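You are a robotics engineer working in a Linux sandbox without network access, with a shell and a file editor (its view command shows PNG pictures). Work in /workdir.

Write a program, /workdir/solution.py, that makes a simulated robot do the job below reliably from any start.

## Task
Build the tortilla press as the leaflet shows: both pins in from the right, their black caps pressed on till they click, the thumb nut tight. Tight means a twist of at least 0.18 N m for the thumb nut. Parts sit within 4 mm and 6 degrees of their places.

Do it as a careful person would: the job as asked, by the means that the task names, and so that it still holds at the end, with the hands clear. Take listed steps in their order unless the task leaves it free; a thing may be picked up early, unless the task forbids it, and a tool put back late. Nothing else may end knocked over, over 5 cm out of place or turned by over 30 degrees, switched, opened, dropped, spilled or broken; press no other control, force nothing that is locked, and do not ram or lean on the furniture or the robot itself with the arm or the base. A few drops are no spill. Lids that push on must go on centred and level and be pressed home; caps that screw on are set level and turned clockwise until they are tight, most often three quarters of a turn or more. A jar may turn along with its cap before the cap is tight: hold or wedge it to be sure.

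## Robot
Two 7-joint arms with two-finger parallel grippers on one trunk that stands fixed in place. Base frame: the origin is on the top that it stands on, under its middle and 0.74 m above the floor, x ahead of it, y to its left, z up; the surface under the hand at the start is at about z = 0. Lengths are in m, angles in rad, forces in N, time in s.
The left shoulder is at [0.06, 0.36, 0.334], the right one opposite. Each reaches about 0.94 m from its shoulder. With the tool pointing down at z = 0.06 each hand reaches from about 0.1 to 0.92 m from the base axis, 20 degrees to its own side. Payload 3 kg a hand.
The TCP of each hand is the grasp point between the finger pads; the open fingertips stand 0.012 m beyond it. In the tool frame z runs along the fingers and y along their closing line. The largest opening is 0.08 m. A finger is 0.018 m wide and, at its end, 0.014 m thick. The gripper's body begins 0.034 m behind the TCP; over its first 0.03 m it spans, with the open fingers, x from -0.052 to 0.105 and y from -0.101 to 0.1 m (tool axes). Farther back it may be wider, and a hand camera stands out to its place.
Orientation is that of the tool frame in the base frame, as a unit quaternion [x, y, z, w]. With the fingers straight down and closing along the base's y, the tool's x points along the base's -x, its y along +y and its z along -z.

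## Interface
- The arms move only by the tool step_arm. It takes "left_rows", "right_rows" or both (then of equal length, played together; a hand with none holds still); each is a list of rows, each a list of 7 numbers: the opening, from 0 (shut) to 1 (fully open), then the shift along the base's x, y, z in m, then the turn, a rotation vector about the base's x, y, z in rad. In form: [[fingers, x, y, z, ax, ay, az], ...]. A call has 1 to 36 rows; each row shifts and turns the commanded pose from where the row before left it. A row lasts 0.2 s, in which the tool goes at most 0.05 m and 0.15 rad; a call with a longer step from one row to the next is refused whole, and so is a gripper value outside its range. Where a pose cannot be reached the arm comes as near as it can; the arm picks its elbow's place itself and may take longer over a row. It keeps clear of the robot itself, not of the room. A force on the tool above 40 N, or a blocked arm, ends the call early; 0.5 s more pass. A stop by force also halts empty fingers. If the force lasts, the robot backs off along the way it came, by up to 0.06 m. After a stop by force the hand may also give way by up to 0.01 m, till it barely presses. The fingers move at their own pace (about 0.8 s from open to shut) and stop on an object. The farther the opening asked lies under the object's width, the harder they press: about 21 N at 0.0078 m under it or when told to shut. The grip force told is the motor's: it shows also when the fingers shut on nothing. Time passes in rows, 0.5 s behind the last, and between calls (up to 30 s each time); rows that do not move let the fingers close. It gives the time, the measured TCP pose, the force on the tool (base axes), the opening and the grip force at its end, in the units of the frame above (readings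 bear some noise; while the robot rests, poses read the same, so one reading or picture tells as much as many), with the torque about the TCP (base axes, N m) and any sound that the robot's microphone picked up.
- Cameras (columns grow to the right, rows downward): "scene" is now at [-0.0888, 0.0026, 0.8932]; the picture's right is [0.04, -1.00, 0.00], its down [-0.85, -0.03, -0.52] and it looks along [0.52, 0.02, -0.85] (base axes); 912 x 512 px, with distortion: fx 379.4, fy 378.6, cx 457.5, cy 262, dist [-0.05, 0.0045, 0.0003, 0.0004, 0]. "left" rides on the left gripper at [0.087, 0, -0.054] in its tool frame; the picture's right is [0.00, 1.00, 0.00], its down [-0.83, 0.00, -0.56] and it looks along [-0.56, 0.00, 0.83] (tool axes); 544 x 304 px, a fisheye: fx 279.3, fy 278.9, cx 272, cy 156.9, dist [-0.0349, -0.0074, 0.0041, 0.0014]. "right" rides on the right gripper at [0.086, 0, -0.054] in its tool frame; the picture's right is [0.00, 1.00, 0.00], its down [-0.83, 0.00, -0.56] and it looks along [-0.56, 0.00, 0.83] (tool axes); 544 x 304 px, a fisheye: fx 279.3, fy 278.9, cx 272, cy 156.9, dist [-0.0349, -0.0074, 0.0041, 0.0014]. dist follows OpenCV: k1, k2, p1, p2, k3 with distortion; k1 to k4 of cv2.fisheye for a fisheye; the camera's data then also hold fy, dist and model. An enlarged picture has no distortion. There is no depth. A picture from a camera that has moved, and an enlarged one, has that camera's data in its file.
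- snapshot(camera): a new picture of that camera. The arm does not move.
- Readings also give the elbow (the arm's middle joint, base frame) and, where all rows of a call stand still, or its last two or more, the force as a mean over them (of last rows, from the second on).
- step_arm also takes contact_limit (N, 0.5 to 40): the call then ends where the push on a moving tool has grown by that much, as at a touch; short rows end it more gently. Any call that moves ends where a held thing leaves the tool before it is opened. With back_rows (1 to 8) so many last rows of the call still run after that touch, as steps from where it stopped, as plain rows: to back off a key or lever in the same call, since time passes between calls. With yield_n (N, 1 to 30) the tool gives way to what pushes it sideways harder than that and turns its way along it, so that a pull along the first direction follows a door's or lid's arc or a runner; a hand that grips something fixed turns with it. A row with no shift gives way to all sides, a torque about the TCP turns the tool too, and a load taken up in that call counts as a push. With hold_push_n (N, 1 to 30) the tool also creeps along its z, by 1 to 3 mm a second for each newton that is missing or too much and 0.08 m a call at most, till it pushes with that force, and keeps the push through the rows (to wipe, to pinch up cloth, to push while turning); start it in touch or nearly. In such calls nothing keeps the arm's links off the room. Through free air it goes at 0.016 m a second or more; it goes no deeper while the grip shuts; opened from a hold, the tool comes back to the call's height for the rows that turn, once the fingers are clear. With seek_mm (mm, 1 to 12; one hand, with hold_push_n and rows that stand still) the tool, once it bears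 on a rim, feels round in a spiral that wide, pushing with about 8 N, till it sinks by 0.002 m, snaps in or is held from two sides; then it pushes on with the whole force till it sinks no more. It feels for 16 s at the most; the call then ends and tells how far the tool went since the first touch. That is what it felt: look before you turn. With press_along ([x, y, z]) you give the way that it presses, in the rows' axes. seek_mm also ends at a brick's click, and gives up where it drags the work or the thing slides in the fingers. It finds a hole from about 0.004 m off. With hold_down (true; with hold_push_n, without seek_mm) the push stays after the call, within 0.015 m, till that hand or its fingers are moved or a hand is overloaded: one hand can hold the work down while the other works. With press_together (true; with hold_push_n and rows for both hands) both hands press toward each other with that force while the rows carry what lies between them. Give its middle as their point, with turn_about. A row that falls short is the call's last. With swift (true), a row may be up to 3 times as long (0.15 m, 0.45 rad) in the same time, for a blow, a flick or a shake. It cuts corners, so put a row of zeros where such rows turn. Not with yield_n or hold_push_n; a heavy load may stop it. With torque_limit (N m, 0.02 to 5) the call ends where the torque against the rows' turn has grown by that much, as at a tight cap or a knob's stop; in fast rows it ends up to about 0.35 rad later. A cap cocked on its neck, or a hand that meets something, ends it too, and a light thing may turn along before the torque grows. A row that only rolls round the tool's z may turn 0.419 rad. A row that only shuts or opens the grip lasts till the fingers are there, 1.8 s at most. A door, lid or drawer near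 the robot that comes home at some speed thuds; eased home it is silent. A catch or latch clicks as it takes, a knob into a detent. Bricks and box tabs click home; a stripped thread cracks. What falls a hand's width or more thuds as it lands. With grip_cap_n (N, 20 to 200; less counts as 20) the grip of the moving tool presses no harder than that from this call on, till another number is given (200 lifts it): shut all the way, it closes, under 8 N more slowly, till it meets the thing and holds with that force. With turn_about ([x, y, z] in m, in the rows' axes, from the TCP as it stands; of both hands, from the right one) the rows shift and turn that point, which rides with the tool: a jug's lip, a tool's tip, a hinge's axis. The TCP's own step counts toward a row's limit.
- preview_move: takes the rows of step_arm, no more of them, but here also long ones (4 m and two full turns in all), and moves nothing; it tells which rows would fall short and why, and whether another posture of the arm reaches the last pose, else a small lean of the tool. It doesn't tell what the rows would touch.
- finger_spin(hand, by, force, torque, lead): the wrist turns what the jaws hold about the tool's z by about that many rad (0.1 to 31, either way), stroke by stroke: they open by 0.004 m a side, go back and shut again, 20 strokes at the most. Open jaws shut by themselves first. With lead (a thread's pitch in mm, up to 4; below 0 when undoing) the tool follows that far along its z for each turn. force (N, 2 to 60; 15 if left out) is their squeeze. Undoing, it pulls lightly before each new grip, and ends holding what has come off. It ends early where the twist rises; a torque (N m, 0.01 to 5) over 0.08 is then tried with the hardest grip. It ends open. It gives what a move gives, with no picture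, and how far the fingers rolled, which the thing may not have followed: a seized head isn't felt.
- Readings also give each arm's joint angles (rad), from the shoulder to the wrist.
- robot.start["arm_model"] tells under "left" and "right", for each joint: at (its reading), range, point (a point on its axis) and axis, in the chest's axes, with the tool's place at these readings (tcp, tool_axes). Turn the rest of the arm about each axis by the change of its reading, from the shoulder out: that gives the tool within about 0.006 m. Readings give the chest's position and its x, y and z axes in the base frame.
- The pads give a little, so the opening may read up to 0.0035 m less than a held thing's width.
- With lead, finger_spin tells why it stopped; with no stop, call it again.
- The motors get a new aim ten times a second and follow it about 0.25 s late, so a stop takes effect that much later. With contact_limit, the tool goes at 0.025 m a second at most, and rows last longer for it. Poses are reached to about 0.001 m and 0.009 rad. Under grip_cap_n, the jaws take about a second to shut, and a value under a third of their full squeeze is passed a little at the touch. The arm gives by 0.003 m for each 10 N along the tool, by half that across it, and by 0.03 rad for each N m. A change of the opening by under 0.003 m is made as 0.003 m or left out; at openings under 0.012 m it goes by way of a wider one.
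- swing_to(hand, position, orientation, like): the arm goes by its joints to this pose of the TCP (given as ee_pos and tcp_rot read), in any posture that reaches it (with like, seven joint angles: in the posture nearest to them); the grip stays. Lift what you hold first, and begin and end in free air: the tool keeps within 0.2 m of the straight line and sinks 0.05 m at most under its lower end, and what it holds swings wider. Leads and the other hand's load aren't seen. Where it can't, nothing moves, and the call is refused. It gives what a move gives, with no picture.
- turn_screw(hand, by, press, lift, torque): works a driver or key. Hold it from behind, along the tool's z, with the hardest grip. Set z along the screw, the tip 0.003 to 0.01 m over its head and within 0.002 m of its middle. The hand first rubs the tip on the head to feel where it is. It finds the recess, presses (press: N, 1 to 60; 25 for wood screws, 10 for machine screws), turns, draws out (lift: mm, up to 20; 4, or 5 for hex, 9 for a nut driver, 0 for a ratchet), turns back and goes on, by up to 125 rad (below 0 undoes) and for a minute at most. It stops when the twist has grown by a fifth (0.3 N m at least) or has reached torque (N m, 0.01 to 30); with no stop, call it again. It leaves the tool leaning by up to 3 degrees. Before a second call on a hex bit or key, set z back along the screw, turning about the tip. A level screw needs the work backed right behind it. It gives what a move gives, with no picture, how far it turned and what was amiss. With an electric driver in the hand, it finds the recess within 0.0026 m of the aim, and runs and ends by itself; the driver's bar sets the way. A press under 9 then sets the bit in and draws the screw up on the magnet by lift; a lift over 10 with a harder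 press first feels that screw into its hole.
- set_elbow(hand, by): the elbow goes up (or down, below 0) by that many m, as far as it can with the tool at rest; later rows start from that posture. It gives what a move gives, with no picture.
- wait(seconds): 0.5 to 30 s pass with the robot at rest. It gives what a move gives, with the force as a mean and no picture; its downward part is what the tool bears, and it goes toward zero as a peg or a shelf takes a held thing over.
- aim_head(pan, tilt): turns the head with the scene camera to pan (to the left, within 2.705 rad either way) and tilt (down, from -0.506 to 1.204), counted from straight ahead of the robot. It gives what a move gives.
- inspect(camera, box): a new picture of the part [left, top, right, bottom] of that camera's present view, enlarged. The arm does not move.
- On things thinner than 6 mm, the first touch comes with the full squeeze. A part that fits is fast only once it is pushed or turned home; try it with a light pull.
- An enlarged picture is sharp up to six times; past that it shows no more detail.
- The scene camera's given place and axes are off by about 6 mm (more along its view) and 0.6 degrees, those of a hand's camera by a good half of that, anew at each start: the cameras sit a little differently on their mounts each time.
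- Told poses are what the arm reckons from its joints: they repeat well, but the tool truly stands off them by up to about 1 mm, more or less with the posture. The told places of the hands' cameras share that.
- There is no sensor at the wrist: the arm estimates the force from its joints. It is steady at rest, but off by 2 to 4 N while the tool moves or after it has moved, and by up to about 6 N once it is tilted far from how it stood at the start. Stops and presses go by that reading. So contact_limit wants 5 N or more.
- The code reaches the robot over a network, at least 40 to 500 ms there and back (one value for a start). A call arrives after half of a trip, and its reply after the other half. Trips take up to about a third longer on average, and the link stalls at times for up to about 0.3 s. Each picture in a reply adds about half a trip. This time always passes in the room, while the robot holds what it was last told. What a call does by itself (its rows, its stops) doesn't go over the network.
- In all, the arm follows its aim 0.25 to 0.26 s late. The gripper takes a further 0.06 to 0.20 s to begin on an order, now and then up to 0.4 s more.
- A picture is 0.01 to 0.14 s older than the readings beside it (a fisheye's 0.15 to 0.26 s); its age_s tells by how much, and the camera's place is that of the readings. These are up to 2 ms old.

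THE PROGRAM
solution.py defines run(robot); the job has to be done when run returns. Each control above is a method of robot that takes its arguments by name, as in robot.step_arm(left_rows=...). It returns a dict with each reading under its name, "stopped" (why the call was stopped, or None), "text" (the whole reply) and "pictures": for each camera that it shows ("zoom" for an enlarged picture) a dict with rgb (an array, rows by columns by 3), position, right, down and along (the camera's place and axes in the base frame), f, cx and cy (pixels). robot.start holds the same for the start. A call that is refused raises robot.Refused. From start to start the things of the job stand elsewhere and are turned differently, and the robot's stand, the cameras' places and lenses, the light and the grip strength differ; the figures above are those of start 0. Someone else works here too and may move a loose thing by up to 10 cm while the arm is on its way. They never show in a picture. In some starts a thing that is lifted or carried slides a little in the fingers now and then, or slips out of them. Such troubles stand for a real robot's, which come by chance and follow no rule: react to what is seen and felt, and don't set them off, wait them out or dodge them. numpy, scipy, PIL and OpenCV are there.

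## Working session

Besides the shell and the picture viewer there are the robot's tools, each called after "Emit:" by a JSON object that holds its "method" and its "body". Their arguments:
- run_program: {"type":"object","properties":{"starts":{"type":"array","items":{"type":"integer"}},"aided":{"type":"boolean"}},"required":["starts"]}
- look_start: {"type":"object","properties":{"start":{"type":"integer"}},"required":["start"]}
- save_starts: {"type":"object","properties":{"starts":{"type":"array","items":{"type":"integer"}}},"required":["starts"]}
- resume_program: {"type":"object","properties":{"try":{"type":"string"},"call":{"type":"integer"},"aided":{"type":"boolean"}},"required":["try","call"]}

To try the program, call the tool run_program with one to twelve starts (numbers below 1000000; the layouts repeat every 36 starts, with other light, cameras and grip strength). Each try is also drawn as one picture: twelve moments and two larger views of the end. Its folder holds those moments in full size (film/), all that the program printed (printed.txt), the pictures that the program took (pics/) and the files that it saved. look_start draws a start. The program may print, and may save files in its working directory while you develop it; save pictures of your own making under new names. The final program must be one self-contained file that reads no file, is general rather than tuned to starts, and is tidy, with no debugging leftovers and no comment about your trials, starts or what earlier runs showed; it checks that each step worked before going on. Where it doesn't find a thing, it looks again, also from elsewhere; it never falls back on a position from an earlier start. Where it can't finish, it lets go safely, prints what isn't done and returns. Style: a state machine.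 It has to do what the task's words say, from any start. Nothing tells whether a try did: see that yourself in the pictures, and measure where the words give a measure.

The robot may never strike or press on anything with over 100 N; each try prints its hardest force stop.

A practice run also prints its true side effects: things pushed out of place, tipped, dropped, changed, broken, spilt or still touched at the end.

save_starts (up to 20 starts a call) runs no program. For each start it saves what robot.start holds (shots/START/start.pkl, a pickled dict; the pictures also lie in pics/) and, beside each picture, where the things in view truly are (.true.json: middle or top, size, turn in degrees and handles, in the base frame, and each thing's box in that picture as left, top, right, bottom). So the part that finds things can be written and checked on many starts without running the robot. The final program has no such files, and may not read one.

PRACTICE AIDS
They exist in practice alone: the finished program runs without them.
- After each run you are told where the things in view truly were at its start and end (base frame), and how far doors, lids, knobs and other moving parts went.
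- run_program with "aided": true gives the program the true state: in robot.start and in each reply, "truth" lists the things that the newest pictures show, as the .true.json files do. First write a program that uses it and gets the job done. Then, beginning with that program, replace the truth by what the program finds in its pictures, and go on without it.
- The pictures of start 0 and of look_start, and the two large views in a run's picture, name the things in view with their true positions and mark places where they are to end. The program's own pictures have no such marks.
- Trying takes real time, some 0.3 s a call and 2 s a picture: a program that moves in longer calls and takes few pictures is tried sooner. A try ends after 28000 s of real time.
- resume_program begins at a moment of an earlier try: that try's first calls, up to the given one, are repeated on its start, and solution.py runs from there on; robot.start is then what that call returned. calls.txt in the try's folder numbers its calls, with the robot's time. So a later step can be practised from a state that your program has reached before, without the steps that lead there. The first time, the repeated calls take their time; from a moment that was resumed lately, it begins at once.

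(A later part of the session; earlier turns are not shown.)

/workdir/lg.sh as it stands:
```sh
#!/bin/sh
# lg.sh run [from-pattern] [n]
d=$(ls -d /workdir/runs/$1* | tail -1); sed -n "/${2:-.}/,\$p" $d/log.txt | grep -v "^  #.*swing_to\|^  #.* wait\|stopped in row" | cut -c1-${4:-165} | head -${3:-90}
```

```bash
cd /workdir && ./lg.sh 024 | head -80; ls; wc -l src/*.py
```

```text
== #560 line_up [thumb nut] real 43 cpu 1
   load True 0.96 d [ 0.2 -0.7  0.2] [ 0.1 -0.1  0. ]
   register 0.63 158/300 798/1225 d [ 0.4 -0.2  0.7] [-0. -0. -0.] at [481.3  23.7   0.4] head [0.6 0.  0.3]
   confirm red grip 0.86 0.84/0.68/0.6 0.87/0.59/0.6 off [ 0.8 -3.4 -0.5] [0.3 0.  0. ]
  #563 t954 r 6r [  0.7  -0.7 -39. ]  -> [589.3  20.4 168.8] F[ 1.5  0.5 -1.3] w26.7 
   load True 0.96 d [-0.1  0.6 -0.2] [-0.  -0.1  0. ]
   register 0.64 135/240 688/1070 d [-0.2 -0.2 -0.1] [0. 0. 0.] at [481.1  23.5   0.3] head [ 0.5 -0.2  0.2]
   confirm red grip 0.64 0.59/0.47/0.5 0.00/0.00/0.0 off [ 0.1 -3.1 -0. ] [-1.7 -1.  -0. ]
  #566 t958 r 5r [-0.9  0.5 -0.3]  -> [589.2  21.3 168.6] F[ 1.4  0.3 -1.3] w26.7 
== #566 insert [thumb nut] real 56 cpu 3
  #567 t959 r 4r [ 0.  -0.  -5.5] {'contact_limit': 8} -> [589.   21.2 163.3] F[ 1.7  0.6 -0.9] w26.7 
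== #567 screw_nut [thumb nut] real 57 cpu 3
  #568 t988 r finger_spin {'by': 7.5, 'force': 20, 'torque': 0.28, 'lead': 1.25} -> [589.2  21.2 162.1] F[ 1.5 -0.5 -0.2] w41.8 
      fingers rolled: 7.505 | strokes: 4
  #569 t989 r 2r [ 0.7  2.  -0.3]  -> [589.4  23.1 161.6] F[ 1.8 -0.6  0.2] w41.8 
  #570 t1027 r finger_spin {'by': 7.5, 'force': 20, 'torque': 0.28, 'lead': 1.25} -> [589.2  23.1 161.2] F[1.5 0.2 0.3] w41.8 
      fingers rolled: 7.505 | strokes: 4
  #571 t1028 r 2r [ 0.7  0.1 -0.9]  -> [590.   23.5 160.2] F[1.4 0.2 0.3] w41.8 
  #572 t1058 r finger_spin {'by': 7.5, 'force': 20, 'torque': 0.28, 'lead': 1.25} -> [588.6  23.1 159.1] F[0.9 0.4 0. ] w41.8 
      fingers rolled: 7.505 | strokes: 4
  #573 t1059 r 2r [ 1.3  0.1 -0.3]  -> [589.8  23.3 158.4] F[ 0.9  0.4 -0.5] w41.8 
  #574 t1088 r finger_spin {'by': 7.5, 'force': 20, 'torque': 0.28, 'lead': 1.25} -> [589.5  21.7 157.7] F[1.3 0.5 0.8] w41.8 
      fingers rolled: 7.505 | strokes: 4
  #575 t1088 r 2r [ 0.4  1.5 -0.4]  -> [589.9  23.1 157. ] F[1.  0.8 0.7] w41.8 
  #576 t1126 r finger_spin {'by': 7.5, 'force': 20, 'torque': 0.28, 'lead': 1.25} -> [589.5  22.2 156. ] F[1.7 1.6 0.4] w41.8 
      fingers rolled: 7.505 | strokes: 4
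  #577 t1127 r 2r [ 0.4  1.  -0.2]  -> [589.9  24.2 156.1] F[2.2 0.8 0.6] w41.8 
  #578 t1167 r finger_spin {'by': 7.5, 'force': 20, 'torque': 0.28, 'lead': 1.25} -> [588.7  20.3 153.8] F[1.1 0.9 0.8] w0.0 STOP
      fingers rolled: 4.136 | strokes: 4 | stopped: the grip shut on nothing
PRINT Trouble: the thumb nut does not get tight
== #578 end real 317 cpu 3
build.py
cfg.py
dev
exp
lg.sh
mont.py
ov.py
pics
runs
shots
solution.py
src
start0
tr.py
v
   328 src/10_geometry.py
   209 src/20_parts.py
   191 src/30_fit.py
    64 src/35_world.py
   373 src/40_find.py
   108 src/50_arm.py
   350 src/60_motion.py
   305 src/70_grasps.py
   122 src/80_survey.py
    85 src/85_sight.py
   367 src/90_job.py
  2502 total
```

```bash
cd /workdir && cat src/90_job.py
```

```text
# ---------------------------------------------------------------- the job

ENTRY_GAP = 4 * MM
SEATED = 3.5 * MM
TOUCH = 8
SEATING_PUSH = 12
CAP_PUSH = 32
NUT_TWIST = 0.28
NUT_LEAD = 1.25 * MM
NUT_TURN = 7.5
ATTEMPTS = 8
PINS = LONG_PIN, SHORT_PIN
PARTS = [*PINS, TALL_POST, TALL_POST, PLATE, LEVER, BLOCK, GRIP, NUT, SHORT_POST, SHORT_POST, CAP, CAP, DOWEL, DOWEL]


class Job:
    """The state machine. Each state is a method that returns the next one."""

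    def __init__(self, robot):
        self.cell = Cell(robot)
        self.world = self.cell.world
        self.built, self.troubles = {}, Counter()
        self.part = self.plan = self.bracing = self.beside = None
        self.direct = False

    def run(self):
        state = self.survey_table
        while state:
            state = self.advance(state)

    def advance(self, state):
        try:
            return state()
        except Trouble as trouble:
            print('Trouble:', trouble)
            self.troubles[len(self.built)] += 1
            if state == self.give_up:
                return None
            return self.give_up if self.troubles[len(self.built)] > ATTEMPTS else self.recover

    @property
    def step(self):
        return STEPS[len(self.built)]

    @property
    def arm(self):
        return self.plan.arm

    def loose(self):
        """The parts that would serve for the present step."""
        return [thing for thing in self.world.all(self.step.kind) if thing not in self.built.values()]

    def seat(self, step):
        """The step's site with the part all the way in, following the part that it goes into."""
        base = self.world.base.pose
        site = Site(base @ step.seat, base[:3, :3] @ step.way, step.run + ENTRY_GAP, (3 if step.kind is NUT else 92) * DEG)
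        if step.anchor:
            meant = base @ STEPS_BY_NAME[step.anchor].seat
            mouth = site.mouth(step.kind)
            shift = apply(self.built[step.anchor].pose @ inverse(meant), mouth) - mouth
            site = site._replace(pose=shifted(site.pose, shift - site.way * (shift @ site.way)))
        return site

    def goal(self):
        """The site where the fingers are to let go of the present part."""
        site, short = self.seat(self.step), self.step.short
        return site._replace(pose=shifted(site.pose, -site.way * short), run=site.run - short)

    # -------- finding and taking a part

    def survey_table(self):
        hunt(self.cell, PARTS, survey(self.cell))
        for thing in self.world.things:
            if thing.kind.holds:
                thing.pose = self.world.at_rest(thing, 3 * MM)
        return self.choose

    def choose(self):
        if len(self.built) == len(STEPS):
            return self.finish
        loose = self.loose()
        site, self.beside = self.goal(), None
        if self.step.kind is CAP:
            left, self.bracing = self.cell.left, self.behind(self.cell.left, self.built[self.step.anchor], ENTRY_GAP)
            self.beside = left.solids_at(self.bracing.empty, self.bracing.tool, 0)
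        plans = [(plan, thing) for thing in ([self.part] if self.part in loose else loose)
                 for plan in [plan_move(self.cell, thing, site, self.beside)] if plan]
        if not plans:
            raise Trouble(f'no way to take the {self.step.name}')
        self.plan, self.part = min(plans, key=lambda pair: pair[0].cost)
        self.direct = self.plan.site is site
        return self.approach

    def approach(self):
        """Come over the part and look at it from two heights."""
        arm, part, pick = self.arm, self.part, self.plan.pick
        arm.other.park()
        arm.grip(pick.opening)
        arm.travel(pick.empty, backed(pick.tool, HOVER))
        planned, stance, views = self.plan.origin.pose, Estimate(), []
        for height in (HOVER, HOVER / 2):
            if views:
                arm.exits = [arm.aim]
                arm.go(backed(part.pose @ inverse(planned) @ pick.tool, height))
            views.append(arm.look(around(part.corners, 8 * MM), stance))
            if not resight(self.world, part, views):
                raise Trouble(f'the {self.step.name} is not where it was')
            change = step_between(planned, part.pose)
            if np.linalg.norm(change[:3]) > 4 * MM or np.linalg.norm(change[3:]) > 7 * DEG:
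                arm.withdraw()
                return self.choose
        return self.grasp

    def grasp(self):
        arm, part, plan = self.arm, self.part, self.plan
        tool = part.pose @ inverse(plan.origin.pose) @ plan.pick.tool
        if distance(arm.aim, backed(tool, HOVER / 2)) > MM:
            arm.go(backed(tool, HOVER / 2))
        if arm.move(tool, contact_limit=TOUCH, settle=3) and distance(arm.pose, tool) > 2.5 * MM:
            raise Trouble(f'the hand met something on its way to the {self.step.name}')
        arm.grip(0)
        if not -4 * MM < arm.width - plan.grasp.width < 3 * MM:
            raise Trouble(f'the fingers did not get hold of the {self.step.name}')
        off_centre = (inverse(arm.pose) @ tool)[1, 3]
        arm.load = Load(part, frame(-Y * off_centre) @ inverse(arm.pose) @ part.pose)
        arm.exits = [plan.origin.above @ arm.aim]
        arm.withdraw()
        return self.carry

    # -------- putting it in

    def look_at_load(self, mouth=None):
        """Check how the part sits in the fingers; gives the hand's view, which also takes in the mouth."""
        arm, part = self.arm, self.part
        points = part.corners if mouth is None else np.r_[part.corners, around(mouth[None], 45 * MM)]
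        view = arm.look(around(points, 5 * MM))
        if not sight_load(arm, view):
            raise Trouble(f'the {self.step.name} is not seen in the fingers')
        return view

    def carry(self):
        arm, part = self.arm, self.part
        self.look_at_load()
        site = self.goal() if self.direct else self.plan.site
        held = Grasp(inverse(arm.load.grasp), self.plan.grasp.width, 0, None)
        place = Access(self.cell, part, site, [held], self.beside if self.direct else None, 2 * MM).best(arm)
        if not place:
            raise Trouble(f'the {self.step.name} cannot be put in as it is held')
        self.plan = self.plan._replace(site=site, place=place)
        arm.travel(place.loaded, site.above @ place.tool)
        return self.lay_down if not self.direct else self.brace if self.beside else self.line_up

    def tool_for(self, site):
        """The pose of the tool in which its load is at the site."""
        return self.part.kind.matched(site.pose, self.part.pose) @ inverse(self.arm.load.grasp)

    def lay_down(self):
        arm, site = self.arm, self.plan.site
        self.look_at_load()
        tool, arm.exits = self.tool_for(site), [arm.aim]
        arm.go(site.entry @ tool)
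        arm.move(shifted(tool, -Z * 0.5 * MM), contact_limit=TOUCH, settle=2)
        self.let_go()
        return self.choose

    def line_up(self):
        """Bring the part before its hole, measuring it against the press."""
        arm, step, views = self.arm, self.step, []
        arm.exits = [arm.aim]
        for _ in range(3):
            views = views[:1] + [self.look_at_load(self.goal().mouth(step.kind))]
            head = witness(self.cell)
            if register(self.world, views, head, arm if step.kind is LEVER else None) < PLAIN:
                raise Trouble('the press is not where it was')
            if step.anchor:
                self.confirm_built(step.anchor, [*views, head])
            views[-1].screen = Solids.join([views[-1].screen, self.part.solids])
            site = self.goal()
            tool = site.entry @ self.tool_for(site)
            change = distance(arm.aim, tool)
            if change > 0.3 * MM:
                arm.go(tool)
            if change < 1.5 * MM:
                break
        self.plan = self.plan._replace(site=site)
        return self.insert

    def confirm_built(self, name, views):
        """Fit a part that should be in its place, within the play that it has there; gives how well the views show it."""
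        step, part = STEPS_BY_NAME[name], self.built.get(name, self.part)
        screen, seat, fits = self.world.solids(part), self.seat(step), []
        across = np.cross(seat.way, X)
        for shift in np.array([0 * X, -2 * seat.way, 2 * seat.way, -4 * seat.way, 3 * X, -3 * X, 3 * across, -3 * across]):
            guess = Thing(part.kind, shifted(seat.pose, shift * MM))
            guess.believe(np.array([1, 1, 0.4]) * MM, np.array([0.4, 0.4, 1.5]) * DEG)
            guess.score = confirm(guess, views, screen, [3, 2, 1.5, 1, 0.7]) - 0.015 * np.linalg.norm(shift)
            fits.append(guess)
            if guess.score > SURE:
                break
        best = max(fits, key=lambda guess: guess.score)
        part.pose = best.pose if best.score > PLAIN else seat.pose
        return best.score

    def still_to_go(self):
        site = self.plan.site
        return (site.pose[:3, 3] - self.part.position) @ site.way

    def insert(self):
        arm, site, kind = self.arm, self.plan.site, self.step.kind
        arm.exits.insert(0, arm.aim)
        self.cell.sounds = ''
        home = shifted(arm.aim, site.way * (self.still_to_go() + 0.5 * MM))
        arm.move(home, 5 * MM, 2, contact_limit=TOUCH)
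        if self.still_to_go() > SEATED and site.way[2] < -0.9:
            arm.feel_in(site.way, SEATING_PUSH)
        elif self.still_to_go() > SEATED:
            arm.go(shifted(arm.aim, -site.way * ENTRY_GAP))
            arm.move(home, 5 * MM, 2, contact_limit=TOUCH)
        if self.still_to_go() > SEATED:
            raise Trouble(f'the {self.step.name} does not go in')
        if kind in (CAP, NUT):
            return self.press_cap if kind is CAP else self.screw_nut
        if kind is GRIP:
            self.centre_lever()
        self.let_go()
        return self.push_pin if kind in PINS else self.verify

    def centre_lever(self):
        """The lever and its posts have play: lead its end to its proper place by the part on its stud."""
        arm, lever = self.arm, self.built['lever']
        shift = ((self.world.base.pose @ self.step.seat)[:3, 3] - self.part.position) * (1, 1, 0)
        if np.linalg.norm(shift) > MM:
            arm.move(shifted(arm.aim, shift), 2 * MM, 2, contact_limit=TOUCH)
            lever.pose = self.world.base.pose @ STEPS_BY_NAME['lever'].seat

    def let_go(self):
        arm = self.arm
        arm.load, arm.exits = None, [backed(arm.aim, HOVER)]
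        arm.grip(self.plan.place.opening)
        arm.withdraw()

    # -------- pins, caps and the nut

    def behind(self, arm, thing, run, pose=None):
        """How the arm can set its shut fingertips against the end of a pin or a cap, coming from `run` away."""
        pose = thing.pose if pose is None else pose
        visit = Access(self.cell, thing, Site(pose, -pose[:3, 2], run), presses_of(thing.kind)).best(arm)
        if not visit:
            raise Trouble(f'the {arm.name} hand cannot get behind the {thing.kind.name}')
        return visit

    def come_behind(self, arm, visit, back):
        """Shut the fingers and bring them to that shift from where they are to press."""
        arm.grip(0)
        arm.travel(visit.loaded, shifted(visit.tool, back + RISE * Z))
        arm.exits = [arm.aim]
        arm.go(shifted(visit.tool, back))

    def push_pin(self):
        arm, pin, seat = self.arm, self.part, self.seat(self.step)
        run = (seat.pose[:3, 3] - pin.position) @ seat.way + 2 * ENTRY_GAP
        visit = self.behind(arm, pin, run, seat.pose)
        self.come_behind(arm, visit, -seat.way * run)
        arm.move(shifted(visit.tool, seat.way * 2 * MM), pace=5 * MM, contact_limit=TOUCH, settle=2)
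        arm.exits = [backed(shifted(arm.aim, -seat.way * 10 * MM), HOVER / 2)]
        arm.withdraw()
        return self.verify

    def brace(self):
        """Set the left fingertips against the head of the pin."""
        arm, way = self.cell.left, self.seat(self.step).way
        self.come_behind(arm, self.bracing, way * ENTRY_GAP)
        arm.exits = [shifted(arm.aim, way * ENTRY_GAP + RISE * Z)]
        arm.go(self.bracing.tool, settle=2)
        return self.line_up

    def press_cap(self):
        """Squeeze cap and pin between the hands, little by little, until the cap snaps on."""
        cell, way, strokes = self.cell, self.plan.site.way, 0
        while 'snap' not in cell.sounds and -self.arm.force @ way < CAP_PUSH and strokes < 12:
            cell.squeeze(way * 2 * MM)
            strokes += 1
        cell.squeeze(-way * (2 * strokes + 1) * MM)
        cell.left.withdraw()
        if 'snap' not in cell.sounds:
            raise Trouble(f'the {self.step.name} does not click')
        self.let_go()
        return self.verify

    def screw_nut(self):
        """Turn the nut down a few strokes at a time; in between, the hand goes back to the stud's proper place."""
        arm, nut = self.arm, self.part
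        held, arm.load = arm.load.grasp, None
        home = (self.world.base.pose @ self.step.seat)[:3, 3]
        for _ in range(12):
            stopped = arm.command('finger_spin', hand=arm.name, by=NUT_TURN, force=20, torque=NUT_TWIST, lead=NUT_LEAD / MM)
            arm.aim, arm.opening, arm.exits = arm.pose, arm.width, [backed(arm.pose, HOVER)]
            if stopped:
                break
            nut.pose = frame((*home[:2], max(nut.position[2] - NUT_LEAD * NUT_TURN / (2 * np.pi), home[2])))
            arm.go(frame(nut.position + held[2, 3] * Z, turn_onto(arm.pose[:3, 2], -Z) @ arm.pose[:3, :3]), settle=1)
        if 'twist' not in (stopped or ''):
            raise Trouble('the thumb nut does not get tight')
        nut.pose = frame((*arm.pose[:2, 3], home[2]))
        arm.grip(0)
        self.centre_lever()
        self.let_go()
        return self.verify

    # -------- checking

    def verify(self):
        arm, part, step = self.arm, self.part, self.step
        part.pose = self.seat(step).pose
        view, head = arm.look(around(part.corners, 35 * MM)), witness(self.cell)
        register(self.world, [view], head)
        if step.anchor:
            self.confirm_built(step.anchor, [view, head])
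        score = self.confirm_built(step.name, [view, head])
        off, askew = part.kind.misfit(part.pose, self.world.base.pose @ step.seat)
        if score < PLAIN or off > SEATED or askew > 4 * DEG:
            raise Trouble(f'the {step.name} is not in its place')
        self.built[step.name] = part
        self.world.base.riders.append(part)
        return self.choose

    def finish(self):
        for arm in self.cell.arms:
            arm.park()

    # -------- when something has gone wrong

    def recover(self):
        """Get the hands into free air, and go on from what they still hold."""
        for arm in self.cell.arms:
            if arm.load and arm.width < self.plan.grasp.width - 5 * MM:
                arm.load = None
            if self.plan and arm is self.arm and not arm.load and arm.opening == 0 and arm.width > 2 * MM:
                arm.grip(arm.width + 8 * MM)
            arm.withdraw()
        if not self.world.all(PIN_BOARD):
            return self.survey_table
        return self.carry if self.plan and self.arm.load else self.search

    def search(self):
        """Look for the present part afresh: round where it was last known, then all over the table."""
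        world, kind = self.world, self.step.kind
        lost = [self.part] if self.part in self.loose() else self.loose()
        self.part = None
        for thing in lost:
            world.things.remove(thing)
            if seek(self.cell, [kind], thing.position, 0.05):
                seek(self.cell, [kind], thing.position, 0.15)
        if not self.loose():
            for arm in self.cell.arms:
                arm.park()
            hunt(self.cell, [kind], scene_views(self.cell))
        return self.choose

    def give_up(self):
        print('Not done:', ', '.join(step.name for step in STEPS[len(self.built):]))


def run(robot):
    Job(robot).run()
```

```bash
cd /workdir && cat src/10_geometry.py src/20_parts.py
```

```text
import itertools
from collections import Counter, namedtuple
from functools import cache, cached_property, partial

import cv2
import numpy as np
from scipy.sparse.csgraph import dijkstra
from scipy.spatial import cKDTree
from scipy.spatial.transform import Rotation

MM = 1e-3
DEG = np.pi / 180
X, Y, Z = np.eye(3)


# ---------------------------------------------------------------- geometry

def unit(v):
    return v / np.maximum(np.linalg.norm(v, axis=-1, keepdims=True), 1e-12)


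def turn(vector):
    """Rotation matrix of a rotation vector."""
    return cv2.Rodrigues(np.asarray(vector, float))[0]


def turn_vector(rotation):
    return Rotation.from_matrix(rotation).as_rotvec()


def frame(position=(0, 0, 0), rotation=None):
    pose = np.eye(4)
    pose[:3, 3] = position
    if rotation is not None:
        pose[:3, :3] = rotation
    return pose


def spin(axis, angle):
    return frame(rotation=turn(axis * angle))


def inverse(pose):
    return frame(-pose[:3, :3].T @ pose[:3, 3], pose[:3, :3].T)


def apply(pose, points):
    return np.asarray(points, float) @ pose[:3, :3].T + pose[:3, 3]


def shifted(pose, shift):
    return frame(pose[:3, 3] + shift, pose[:3, :3])


def nudged(pose, step):
    """The pose shifted by step[:3] and turned about its own origin by step[3:]."""
    return frame(pose[:3, 3] + step[:3], turn(step[3:]) @ pose[:3, :3])


def step_between(start, end):
    return np.r_[end[:3, 3] - start[:3, 3], turn_vector(end[:3, :3] @ start[:3, :3].T)]


def distance(a, b):
    return np.linalg.norm(a[:3, 3] - b[:3, 3])


def angle_between(a, b):
    return np.arccos(np.clip(unit(a) @ unit(b), -1, 1))


def turn_onto(a, b):
    """The shortest rotation that takes direction a to direction b."""
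    axis = np.cross(a, b)
    if np.linalg.norm(axis) < 1e-9:
        axis = np.cross(a, X if abs(a[0]) < 0.9 else Y)
    return turn(unit(axis) * angle_between(a, b))


def cross(a, b):
    return a[..., [1, 2, 0]] * b[..., [2, 0, 1]] - a[..., [2, 0, 1]] * b[..., [1, 2, 0]]


class Solids:
    """A set of boxes and cylinders (along their own z), for sight and collision tests."""

    def __init__(self, poses=(), halves=(), rounds=()):
        self.poses = np.array(poses, float).reshape(-1, 4, 4)
        self.halves = np.array(halves, float).reshape(-1, 3)
        self.rounds = np.array(rounds, bool)

    def __len__(self):
        return len(self.rounds)

    @staticmethod
    def join(sets):
        sets = [Solids(), *sets]
        return Solids(*(np.concatenate([getattr(s, name) for s in sets])
                        for name in ('poses', 'halves', 'rounds')))

    def moved(self, pose):
        return Solids(pose @ self.poses, self.halves, self.rounds)

    def grown(self, margin):
        return Solids(self.poses, self.halves + margin, self.rounds)

    def pick(self, which):
        return Solids(self.poses[which], self.halves[which], self.rounds[which])

    def local(self, points):
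        return (points[None] - self.poses[:, None, :3, 3]) @ self.poses[:, :3, :3]

    def distances(self, points):
        """Signed distance from each solid (rows) to each point (columns)."""
        return self.distances_local(self.local(points))

    def distances_local(self, points):
        q = np.abs(points)
        q[self.rounds, :, 0] = np.hypot(q[self.rounds, :, 0], q[self.rounds, :, 1])
        q[self.rounds, :, 1] = -1
        q -= self.halves[:, None]
        a, b, c = q[..., 0], q[..., 1], q[..., 2]
        outside = np.sqrt(np.maximum(a, 0) ** 2 + np.maximum(b, 0) ** 2 + np.maximum(c, 0) ** 2)
        return outside + np.minimum(np.maximum(np.maximum(a, b), c), 0)

    def near(self, point, reach):
        return self.pick(self.distances(np.array([point]))[:, 0] < reach)

    def hide(self, points, eye):
        """Which points are hidden from the eye."""
        if not len(self) or not len(points):
            return np.zeros(len(points), bool)
        middle = points.mean(0)
        spread = np.linalg.norm(points - middle, axis=1).max()
        centres = self.poses[:, :3, 3] - middle
        sight = eye - middle
        along = np.clip(centres @ sight / (sight @ sight), 0, 1)
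        aside = np.linalg.norm(centres - along[:, None] * sight, axis=1)
        close = self.pick(aside < spread + np.linalg.norm(self.halves, axis=1))
        start = close.local(points)
        ray = close.local(eye[None]) - start
        ray[np.abs(ray) < 1e-9] = 1e-9
        half = close.halves[:, None]
        first, second = (-half - start) / ray, (half - start) / ray
        low, high = np.minimum(first, second), np.maximum(first, second)
        enter = np.maximum(np.maximum(low[..., 0], low[..., 1]), np.maximum(low[..., 2], 0))
        leave = np.minimum(np.minimum(high[..., 0], high[..., 1]), np.minimum(high[..., 2], 1))
        hit = enter < leave
        r = close.rounds
        flat, way = start[r, :, :2], ray[r, :, :2]
        nearest = np.clip(-(flat * way).sum(2) / (way * way).sum(2), enter[r], leave[r])
        hit[r] &= np.linalg.norm(flat + nearest[..., None] * way, axis=2) < close.halves[r, :1]
        return hit.any(0)


def split(points, size):
    """Cut a set of points into compact groups of equal size."""
    if len(points) <= size:
        return [np.resize(points, (size, 3))]
    ordered = points[np.argsort(points[:, np.ptp(points, axis=0).argmax()])]
    return split(ordered[:len(points) // 2], size) + split(ordered[len(points) // 2:], size)


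class Cloud:
    """The skin of something that moves, grouped for quick distance tests."""

    def __init__(self, points):
        self.groups = np.array(split(points, 48))
        self.centres = (self.groups.min(1) + self.groups.max(1)) / 2
        self.radii = np.linalg.norm(self.groups - self.centres[:, None], axis=2).max(1)

    def gaps(self, poses, solids, reach):
        """For each pose the least distance to the solids, as far as it is under `reach`."""
        gaps = np.full(len(poses), reach)
        for first in range(0, len(poses), 100):
            batch = poses[first:first + 100]
            centres = self.centres @ batch[:, :3, :3].transpose(0, 2, 1) + batch[:, None, :3, 3]
            middle = centres.mean((0, 1))
            spread = (np.linalg.norm(centres - middle, axis=2) + self.radii).max()
            close = solids.near(middle, spread + reach)
            rough = close.distances(centres.reshape(-1, 3)).reshape(len(close), *centres.shape[:2])
            solid, pose, group = np.nonzero(rough - self.radii < reach)
            relative = np.linalg.inv(close.poses)[solid] @ batch[pose]
            local = self.groups[group] @ relative[:, :3, :3].transpose(0, 2, 1) + relative[:, None, :3, 3]
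            np.minimum.at(gaps, first + pose, close.pick(solid).distances_local(local).min(1))
        return gaps


class Shape:
    """A rigid model: solids, sample points on its edges and on its skin. Sizes are given in mm."""

    def __init__(self, spacing):
        self.spacing = spacing
        self.solids = Solids()
        self.edges = np.zeros((0, 4, 3))
        self.sides = np.zeros((0, 4))
        self.skin = np.zeros((0, 2, 3))
        self.hulls = []

    @cached_property
    def cloud(self):
        return Cloud(self.skin[:, 0])

    @cached_property
    def core(self):
        """Points well inside the solids."""
        random = np.random.default_rng(0)
        areas = np.sort(self.solids.halves)[:, 1:].prod(1)
        which = random.choice(len(areas), 40, p=areas / areas.sum())
        inside = random.uniform(-1, 1, (40, 3)) * np.maximum(self.solids.halves[which] - 3 * MM, 0.3 * MM)
        inside[self.solids.rounds[which], :2] *= 0.75
        return np.einsum('nij,nj->ni', self.solids.poses[which, :3, :3], inside) + self.solids.poses[which, :3, 3]

    def count(self, length, spacing=None):
        return max(2, int(round(length) / (spacing or self.spacing) + 0.5))

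    def add_edges(self, points, tangents, first, second):
        parts = np.broadcast_arrays(np.asarray(points) * MM, tangents, first, second)
        self.edges = np.concatenate([self.edges, np.stack(parts, 1)])

    def add_skin(self, points, normals):
        parts = np.broadcast_arrays(np.asarray(points) * MM, normals)
        self.skin = np.concatenate([self.skin, np.stack(parts, 1)])

    def add_solid(self, centre, half, is_round, rotation=None):
        solid = Solids([frame(np.array(centre) * MM, rotation)], [np.array(half) * MM], [is_round])
        self.solids = Solids.join([self.solids, solid])

    def line(self, start, end, first, second):
        start, end = np.array(start, float), np.array(end, float)
        n = int(3.3 * np.sqrt(self.count(np.linalg.norm(end - start))))
        points = start + (np.arange(n)[:, None] + 0.5) / n * (end - start)
        self.add_edges(points, unit(end - start), first, second)
        return self

    def box(self, xs, ys, zs, drawn=True):
        bounds = np.array([xs, ys, zs], float)
        centre, half = bounds.mean(1), np.abs(np.diff(bounds)[:, 0]) / 2
        self.add_solid(centre, half, False)
        self.hulls.append((centre + half * list(itertools.product((-1, 1), repeat=3))) * MM)
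        for i in range(3):
            j, k = (i + 1) % 3, (i + 2) % 3
            a, b, c = np.eye(3)[[i, j, k]]
            if drawn:
                for s, t in itertools.product((-1, 1), repeat=2):
                    middle = centre + s * half[j] * b + t * half[k] * c
                    self.line(middle - half[i] * a, middle + half[i] * a, s * b, t * c)
            u, v = (np.linspace(-1, 1, self.count(2 * half[m], 2.5 * self.spacing) + 1) * half[m]
                    for m in (j, k))
            grid = (u[:, None, None] * b + v[None, :, None] * c).reshape(-1, 3)
            for s in (-1, 1):
                self.add_skin(centre + s * half[i] * a + grid, s * a)
        return self

    def include(self, other, position, rotation):
        """Add another shape, shifted and turned."""
        pose = frame(np.array(position) * MM, rotation)
        self.solids = Solids.join([self.solids, other.solids.moved(pose)])
        self.add_skin(apply(pose, other.skin[:, 0]) / MM, other.skin[:, 1] @ rotation.T)
        self.add_edges(apply(pose, other.edges[:, 0]) / MM, *other.edges[:, 1:].transpose(1, 0, 2) @ rotation.T)
        self.hulls += [apply(pose, hull) for hull in other.hulls]
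        return self

    def ring(self, radius, least=12):
        n = max(least, self.count(2 * np.pi * radius))
        angles = (np.arange(n) + 0.5) * 2 * np.pi / n
        return np.stack([np.cos(angles), np.sin(angles), np.zeros(n)], 1)

    def hole(self, centre, normal, diameter):
        radial = self.ring(diameter / 2, 20) @ turn_onto(Z, normal).T
        self.add_edges(centre + radial * diameter / 2, np.cross(normal, radial), normal, normal)
        return self

    def square_hole(self, centre, width):
        corners = centre + width / 2 * np.array([[1, 1, 0], [-1, 1, 0], [-1, -1, 0], [1, -1, 0]])
        for i in range(4):
            self.line(corners[i - 1], corners[i], Z, Z)
        return self

    def lathe(self, profile, at=(0, 0)):
        """A turned solid along z; the profile lists (radius, height) from the bottom up."""
        at = np.r_[at, 0.0]
        profile = np.array([(0, profile[0][1]), *profile, (0, profile[-1][1])], float)
        run = np.diff(profile, axis=0)
        normals = unit(np.stack([run[:, 1], -run[:, 0]], 1))
        hull = []
        for (radius, height), below, above in zip(profile[1:-1], normals, normals[1:]):
            radial = self.ring(radius)
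            self.add_edges(at + radial * radius + height * Z, np.cross(Z, radial),
                           radial * below[0] + Z * below[1], radial * above[0] + Z * above[1])
            hull.append(at + self.ring(0) * radius + height * Z)
        self.hulls.append(np.concatenate(hull) * MM)
        for (r0, z0), (r1, z1), normal in zip(profile, profile[1:], normals):
            for f in np.linspace(0, 1, self.count(np.hypot(r1 - r0, z1 - z0), 2.5 * self.spacing)):
                radial = self.ring(max(r0, r1) / 2.5, 8)
                self.add_skin(at + radial * (r0 + f * (r1 - r0)) + (z0 + f * (z1 - z0)) * Z,
                              radial * normal[0] + Z * normal[1])
            if z1 > z0:
                radius = min(r0, r1)
                self.add_solid(at + (z0 + z1) / 2 * Z, (radius, radius, (z1 - z0) / 2), True)
                n = self.count(z1 - z0)
                f = (np.arange(n)[:, None] + 0.5) / n
                points = ((1 - f) * (r0, z0) + f * (r1, z1)) * MM
                self.sides = np.concatenate([self.sides, np.c_[points, np.tile(normal, (n, 1))]])
                self.lathe_at = at * MM
        return self

    def outline(self, eye):
        """Edge points that face the eye (own frame): points, tangents, and outward
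        normals, which are zero where the edge isn't part of the silhouette."""
        points, tangents, first, second = self.edges.transpose(1, 0, 2)
        sight = unit(eye - points)
        a, b = (sight * first).sum(1), (sight * second).sum(1)
        keep = np.maximum(a, b) > 0.1
        outward = (first + second) * (np.minimum(a, b) < 0)[:, None]
        found = [(points[keep], tangents[keep], outward[keep])]
        if len(self.sides):
            eye = eye - self.lathe_at
            radius, height, nr, nz = self.sides.T
            cosine = (radius - nz * (eye[2] - height) / nr) / max(np.hypot(*eye[:2]), 1e-6)
            keep = np.abs(cosine) < 0.98
            radius, height, nr, nz = self.sides[keep].T[:, :, None]
            for sign in (-1, 1):
                angle = np.arctan2(eye[1], eye[0]) + sign * np.arccos(cosine[keep])
                radial = np.stack([np.cos(angle), np.sin(angle), 0 * angle], 1)
                found.append((self.lathe_at + radial * radius + Z * height,
                              Z * nr - radial * nz, radial * nr + Z * nz))
        return tuple(np.concatenate(column) for column in zip(*found))


# ---------------------------------------------------------------- the kit

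HALF_TURNS = [spin(axis, np.pi) for axis in (X, Y, Z)]


class Kind:
    """What is known of one sort of thing.

    `tone` is its colour against that of the press base, `rests` the own directions that may
    point up, `twins` the turns that leave it the same (a `turned` thing may also spin round its z),
    `lookalikes` those that nearly do, and `holds` the faces by which the fingers may take it."""

    def __init__(self, name, shape, tone, rests=(Z,), turned=False, twins=(), lookalikes=(), holds=(),
                 step=None):
        self.name, self.shape, self.tone, self.rests, self.turned = name, shape, tone, rests, turned
        self.twins, self.lookalikes, self.holds = [np.eye(4), *twins], lookalikes, holds
        self.seats = {}
        self.corners = np.concatenate(shape.hulls)
        self.radius = np.linalg.norm(self.corners, axis=1).max()
        self.step = step or np.clip(0.055 * self.radius + 2 * MM, 2.5 * MM, 10 * MM)

    def resting(self, up, position, yaw):
        """The pose in which the thing rests on a level surface at that position."""
        rotation = turn(Z * yaw) @ turn_onto(up, Z)
        return frame(position - Z * (self.corners @ up).min(), rotation)

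    @cached_property
    def symmetries(self):
        spins = [spin(Z, angle * DEG) for angle in range(0, 360 if self.turned else 1, 15)]
        return np.array([twin @ each for twin in self.twins for each in spins])

    def levelled(self, pose):
        """The same pose, but with the y of a turned thing level."""
        across = np.cross(Z, pose[:3, 2])
        if not self.turned or np.linalg.norm(across) < 1e-3:
            return pose
        return frame(pose[:3, 3], np.array([np.cross(unit(across), pose[:3, 2]), unit(across), pose[:3, 2]]).T)

    def matched(self, pose, near):
        """Of the poses in which the thing is the same as in this one, that which is nearest to another."""
        options = [pose @ twin for twin in self.twins]
        if self.turned:
            options = [frame(o[:3, 3], turn_onto(near[:3, 2], o[:3, 2]) @ near[:3, :3]) for o in options]
        return min(options, key=lambda option: np.linalg.norm(step_between(option, near)[3:]))

    def misfit(self, pose, wanted):
        """How far such a thing is from where it is wanted: distance and angle."""
        step = step_between(pose, self.matched(wanted, pose))
        return np.linalg.norm(step[:3]), np.linalg.norm(step[3:])


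class Hold:
    """A pair of faces, `width` apart along the axis, with their middle and half size.
    The pads are best set at `aim`, and may be as far as `slide` from it. Given in mm."""

    def __init__(self, axis, width, middle, half, aim=None, slide=0 * Z):
        self.axis, self.width, self.slide = axis, width * MM, slide * MM
        self.middle, self.half = np.array(middle) * MM, np.maximum(half, 0.6) * MM
        self.aim = self.middle if aim is None else np.array(aim) * MM

    def covers(self, points):
        return (np.abs(points - self.middle) <= self.half).all(1)


def base_shape():
    shape = Shape(4).box((-125, 125), (-85, 85), (0, 32))
    shape.spacing = 1
    for side in (-1, 1):
        shape.square_hole(np.array([102.3, 68 * side, 32]), 17).square_hole(np.array([-98, 23.5 * side, 32]), 17)
    return shape


def post_board_shape():
    shape = Shape(6).box((-165, 165), (-130, 130), (0, 6)).box((60, 100), (-115, 115), (6, 26))
    return shape.square_hole(np.array([80, -90, 26]), 18.8).square_hole(np.array([80, -30, 26]), 18.8)


def pin_board_shape():
    shape = Shape(6).box((-165, 165), (-140, 140), (0, 6)).box((-135, -105), (-115, -25), (6, 18))
    for x, y in ((130, 70), (130, -60), (75, 0), (75, -60)):
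        shape.box((x - 8, x + 8), (y - 3, y + 3), (6, 18), drawn=False)
        for side in (-1, 1):
            shape.box((x + 4.6 * side, x + 8 * side), (y - 3, y + 3), (18, 23), drawn=False)
    return shape.hole(np.array([-120, -45, 18]), Z, 11).hole(np.array([-120, -95, 18]), Z, 11)


def leaflet_shape():
    shape = Shape(10).box((-191, 0), (-210.5, 210.5), (0, 2))
    shape.include(Shape(10).box((-3, 0), (-210.5, 210.5), (0, 296)), (0, 0, 2), turn(-30 * DEG * Y))
    for side in (-1, 1):
        shape.box((-185, -70), (136 * side, 144 * side), (2, 110), drawn=False)
        shape.box((-170, -120), (136 * side, 144 * side), (110, 200), drawn=False)
    return shape


def post_shape(depth, height, hole_height):
    shape = Shape(1.6).box((-13, 13), (-depth / 2, depth / 2), (-height / 2, height / 2))
    shape.box((-8, 8), (-8, 8), (-height / 2 - 18, -height / 2))
    for side in (-1, 1):
        shape.hole(np.array([0, side * depth / 2, hole_height - height / 2]), Y * side, 8.9)
    return shape


def plate_shape():
    shape = Shape(3).box((-90, 63.4), (-75, 75), (-10, 10)).box((63.4, 90), (-55, 55), (-10, 10))
    shape.box((-31.3, -1.3), (-70, 70), (10, 32))
    for side in (-1, 1):
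        shape.hole(np.array([-16.3, 38 * side, 32]), Z, 10.6).hole(np.array([78, 55 * side, 0]), Y * side, 8.9)
    return shape


def pin_shape(length):
    tip, head = -length / 2, length / 2 - 12
    return Shape(1.6).lathe([(2, tip - 0.7), (4, tip + 2.3), (4, head), (9, head), (9, head + 11), (8, head + 12)])


def block_shape():
    shape = Shape(2).box((-14, 14), (-55, 55), (-7, 7))
    for side, face in itertools.product((-1, 1), repeat=2):
        shape.hole(np.array([0, 38 * side, 7 * face]), Z * face, 11)
    return shape


def lever_shape():
    shape = Shape(4).box((-116.8, 116.8), (-11, 11), (-11, 11))
    shape.spacing = 1.5
    shape.lathe([(3.8, 11), (3.8, 51.3), (2.8, 52.3)], (102.7, 0))
    return shape.hole(np.array([-104.1, 11, 0]), Y, 8.9).hole(np.array([-104.1, -11, 0]), -Y, 8.9)


def tube_shape(profile, bore):
    """A tube whose ends are alike; the profile is that of its upper end."""
    shape = Shape(1.3).lathe([(radius, -height) for radius, height in profile[::-1]] + profile)
    return shape.hole(Z * profile[-1][1], Z, bore).hole(-Z * profile[-1][1], -Z, bore)


LIGHT_WOOD, DARK_WOOD, RED_WOOD = (0, 0, -0.1), (0.11, 0.07, -0.78), (0.24, 0, -0.6)
GREY, PAPER, STEEL = (-0.21, 0.3, -0.28), (-0.15, 0.24, -0.05), (-0.16, 0.26, -0.2)
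BLACK, RED, BRASS = (-0.17, 0.31, -0.93), (0.75, 0.2, -0.7), (0.09, -0.65, -0.59)
CENTRE = (0, 0, 0)
QUARTER_TURN = [spin(Z, np.pi / 2)]
BASE = Kind('base', base_shape(), None, step=4 * MM)
POST_BOARD = Kind('post board', post_board_shape(), GREY, lookalikes=HALF_TURNS[2:])
PIN_BOARD = Kind('pin board', pin_board_shape(), GREY, lookalikes=HALF_TURNS[2:])
LEAFLET = Kind('leaflet', leaflet_shape(), PAPER, step=6 * MM)
TALL_POST = Kind('tall post', post_shape(22, 82, 68), DARK_WOOD, (Z, X, Y), False, HALF_TURNS[2:], QUARTER_TURN,
                 [Hold(X, 26, CENTRE, (0, 11, 41), (0, 0, 24), 12 * Z), Hold(Y, 22, CENTRE, (13, 0, 41), (0, 0, 24), 12 * Z)])
SHORT_POST = Kind('short post', post_shape(24, 28, 10), DARK_WOOD, (Z, X, Y, -Z), False, HALF_TURNS[2:], QUARTER_TURN,
                  [Hold(X, 26, CENTRE, (0, 12, 14), slide=5 * Z), Hold(Y, 24, CENTRE, (13, 0, 14), slide=5 * Z),
                   Hold(Z, 46, (0, 0, -9), (7, 7, 0))])
PLATE = Kind('plate', plate_shape(), RED_WOOD, holds=[Hold(X, 30, (-16.3, 0, 21), (0, 70, 11), (-16.3, 0, 26))],
             step=6 * MM)
LONG_PIN = Kind('long pin', pin_shape(186), STEEL, (X,), True, (), HALF_TURNS[:1],
                [Hold(Y, 8, CENTRE, (0, 0, 80), (0, 0, 15), 24 * Z)])
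SHORT_PIN = Kind('short pin', pin_shape(96), STEEL, (X,), True, (), HALF_TURNS[:1],
                 [Hold(Y, 8, CENTRE, (0, 0, 35), (0, 0, 12), 10 * Z)])
CAP = Kind('cap', Shape(1).lathe([(8, -9), (9, -8), (9, 7), (7, 9)]).hole(-9 * Z, -Z, 10), BLACK,
           (Z, X, -Z), True, (), HALF_TURNS[:1], [Hold(Y, 18, CENTRE, (0, 0, 7), slide=3 * Z), Hold(Z, 18, CENTRE, (5, 5, 0))])
DOWEL = Kind('dowel', Shape(1).lathe([(3.8, -18), (5, -16.5), (5, 16.5), (3.8, 18)]), LIGHT_WOOD, (Z, X), True,
             HALF_TURNS[:1], (), [Hold(Y, 10, CENTRE, (0, 0, 16.5), (0, 0, 9), 4 * Z), Hold(Z, 36, CENTRE, (3, 3, 0))])
BLOCK = Kind('block', block_shape(), DARK_WOOD, (Z, X), False, HALF_TURNS, (),
             [Hold(X, 28, CENTRE, (0, 55, 7), slide=48 * Y)])
LEVER = Kind('lever', lever_shape(), LIGHT_WOOD, (Z,), False, (),
             [end @ spin(X, roll * np.pi / 2) for end in (np.eye(4), HALF_TURNS[2]) for roll in (0, 1, -1)][1:],
             [Hold(Y, 22, CENTRE, (116, 0, 11), (10, 0, 0), 60 * X)], 6 * MM)
GRIP = Kind('red grip', tube_shape([(13, 14), (12, 15)], 9.3), RED, (Z, X), True, HALF_TURNS[:1], (),
            [Hold(Y, 26, CENTRE, (0, 0, 15), (0, 0, 2), 7 * Z), Hold(Z, 30, CENTRE, (9, 9, 0))])
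NUT = Kind('thumb nut', tube_shape([(13.8, 6)], 8.7), BRASS, (Z, X), True, HALF_TURNS[:1], (),
           [Hold(Y, 27.6, CENTRE, (3, 0, 6))])


def placed(x, y, z, rotation=None):
    return frame(np.array([x, y, z]) * MM, rotation)


HEAD_LEFT = turn(-np.pi / 2 * X)
POST_BOARD.seats = {kind: [placed(80, y, z) for y in (90, 30, -30, -90)] for kind, z in ((TALL_POST, 67), (SHORT_POST, 40))}
PIN_BOARD.seats = {LONG_PIN: [placed(130, 4, 22, HEAD_LEFT)], SHORT_PIN: [placed(75, -28, 22, HEAD_LEFT)],
                   DOWEL: [placed(-120, y, 24) for y in (-45, -95)]}

Step = namedtuple('Step', 'name kind seat way run short anchor')


def step(name, kind, seat, way, run, short=0, anchor=None):
    """One part of the leaflet: its seat on the base, and the way and length (mm) of its going in.
    The fingers let go of it `short` of its seat. `anchor` names the part that it goes into or onto."""
    return Step(name, kind, seat, way, run * MM, short * MM, anchor)


STEPS = [
    step('left tall post', TALL_POST, placed(-98, 23.5, 73), -Z, 18),
    step('right tall post', TALL_POST, placed(-98, -23.5, 73), -Z, 18),
    step('left short post', SHORT_POST, placed(102.3, 68, 46), -Z, 18),
    step('right short post', SHORT_POST, placed(102.3, -68, 46), -Z, 18),
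    step('plate', PLATE, placed(24.3, 0, 42), -Z, 28, 3.5),
    step('long pin', LONG_PIN, placed(102.3, -1, 42, HEAD_LEFT), -Y, 174, 90, 'left short post'),
    step('cap of the long pin', CAP, placed(102.3, -91, 42, HEAD_LEFT.T), Y, 13, 0, 'long pin'),
    step('left dowel', DOWEL, placed(8, 38, 74), -Z, 18, 0, 'plate'),
    step('right dowel', DOWEL, placed(8, -38, 74), -Z, 18, 0, 'plate'),
    step('pressure block', BLOCK, placed(8, 0, 81), -Z, 18, 0, 'plate'),
    step('lever', LEVER, placed(6.1, 0, 99), -Z, 26),
    step('short pin', SHORT_PIN, placed(-98, -1.5, 99.5, HEAD_LEFT), -Y, 84, 37, 'left tall post'),
    step('cap of the short pin', CAP, placed(-98, -46.5, 99.5, HEAD_LEFT.T), Y, 13, 0, 'short pin'),
    step('red grip', GRIP, placed(108.8, 0, 125), -Z, 41, 0, 'lever'),
    step('thumb nut', NUT, placed(108.8, 0, 146), -Z, 11, 10, 'red grip'),
]
STEPS_BY_NAME = {step.name: step for step in STEPS}
```

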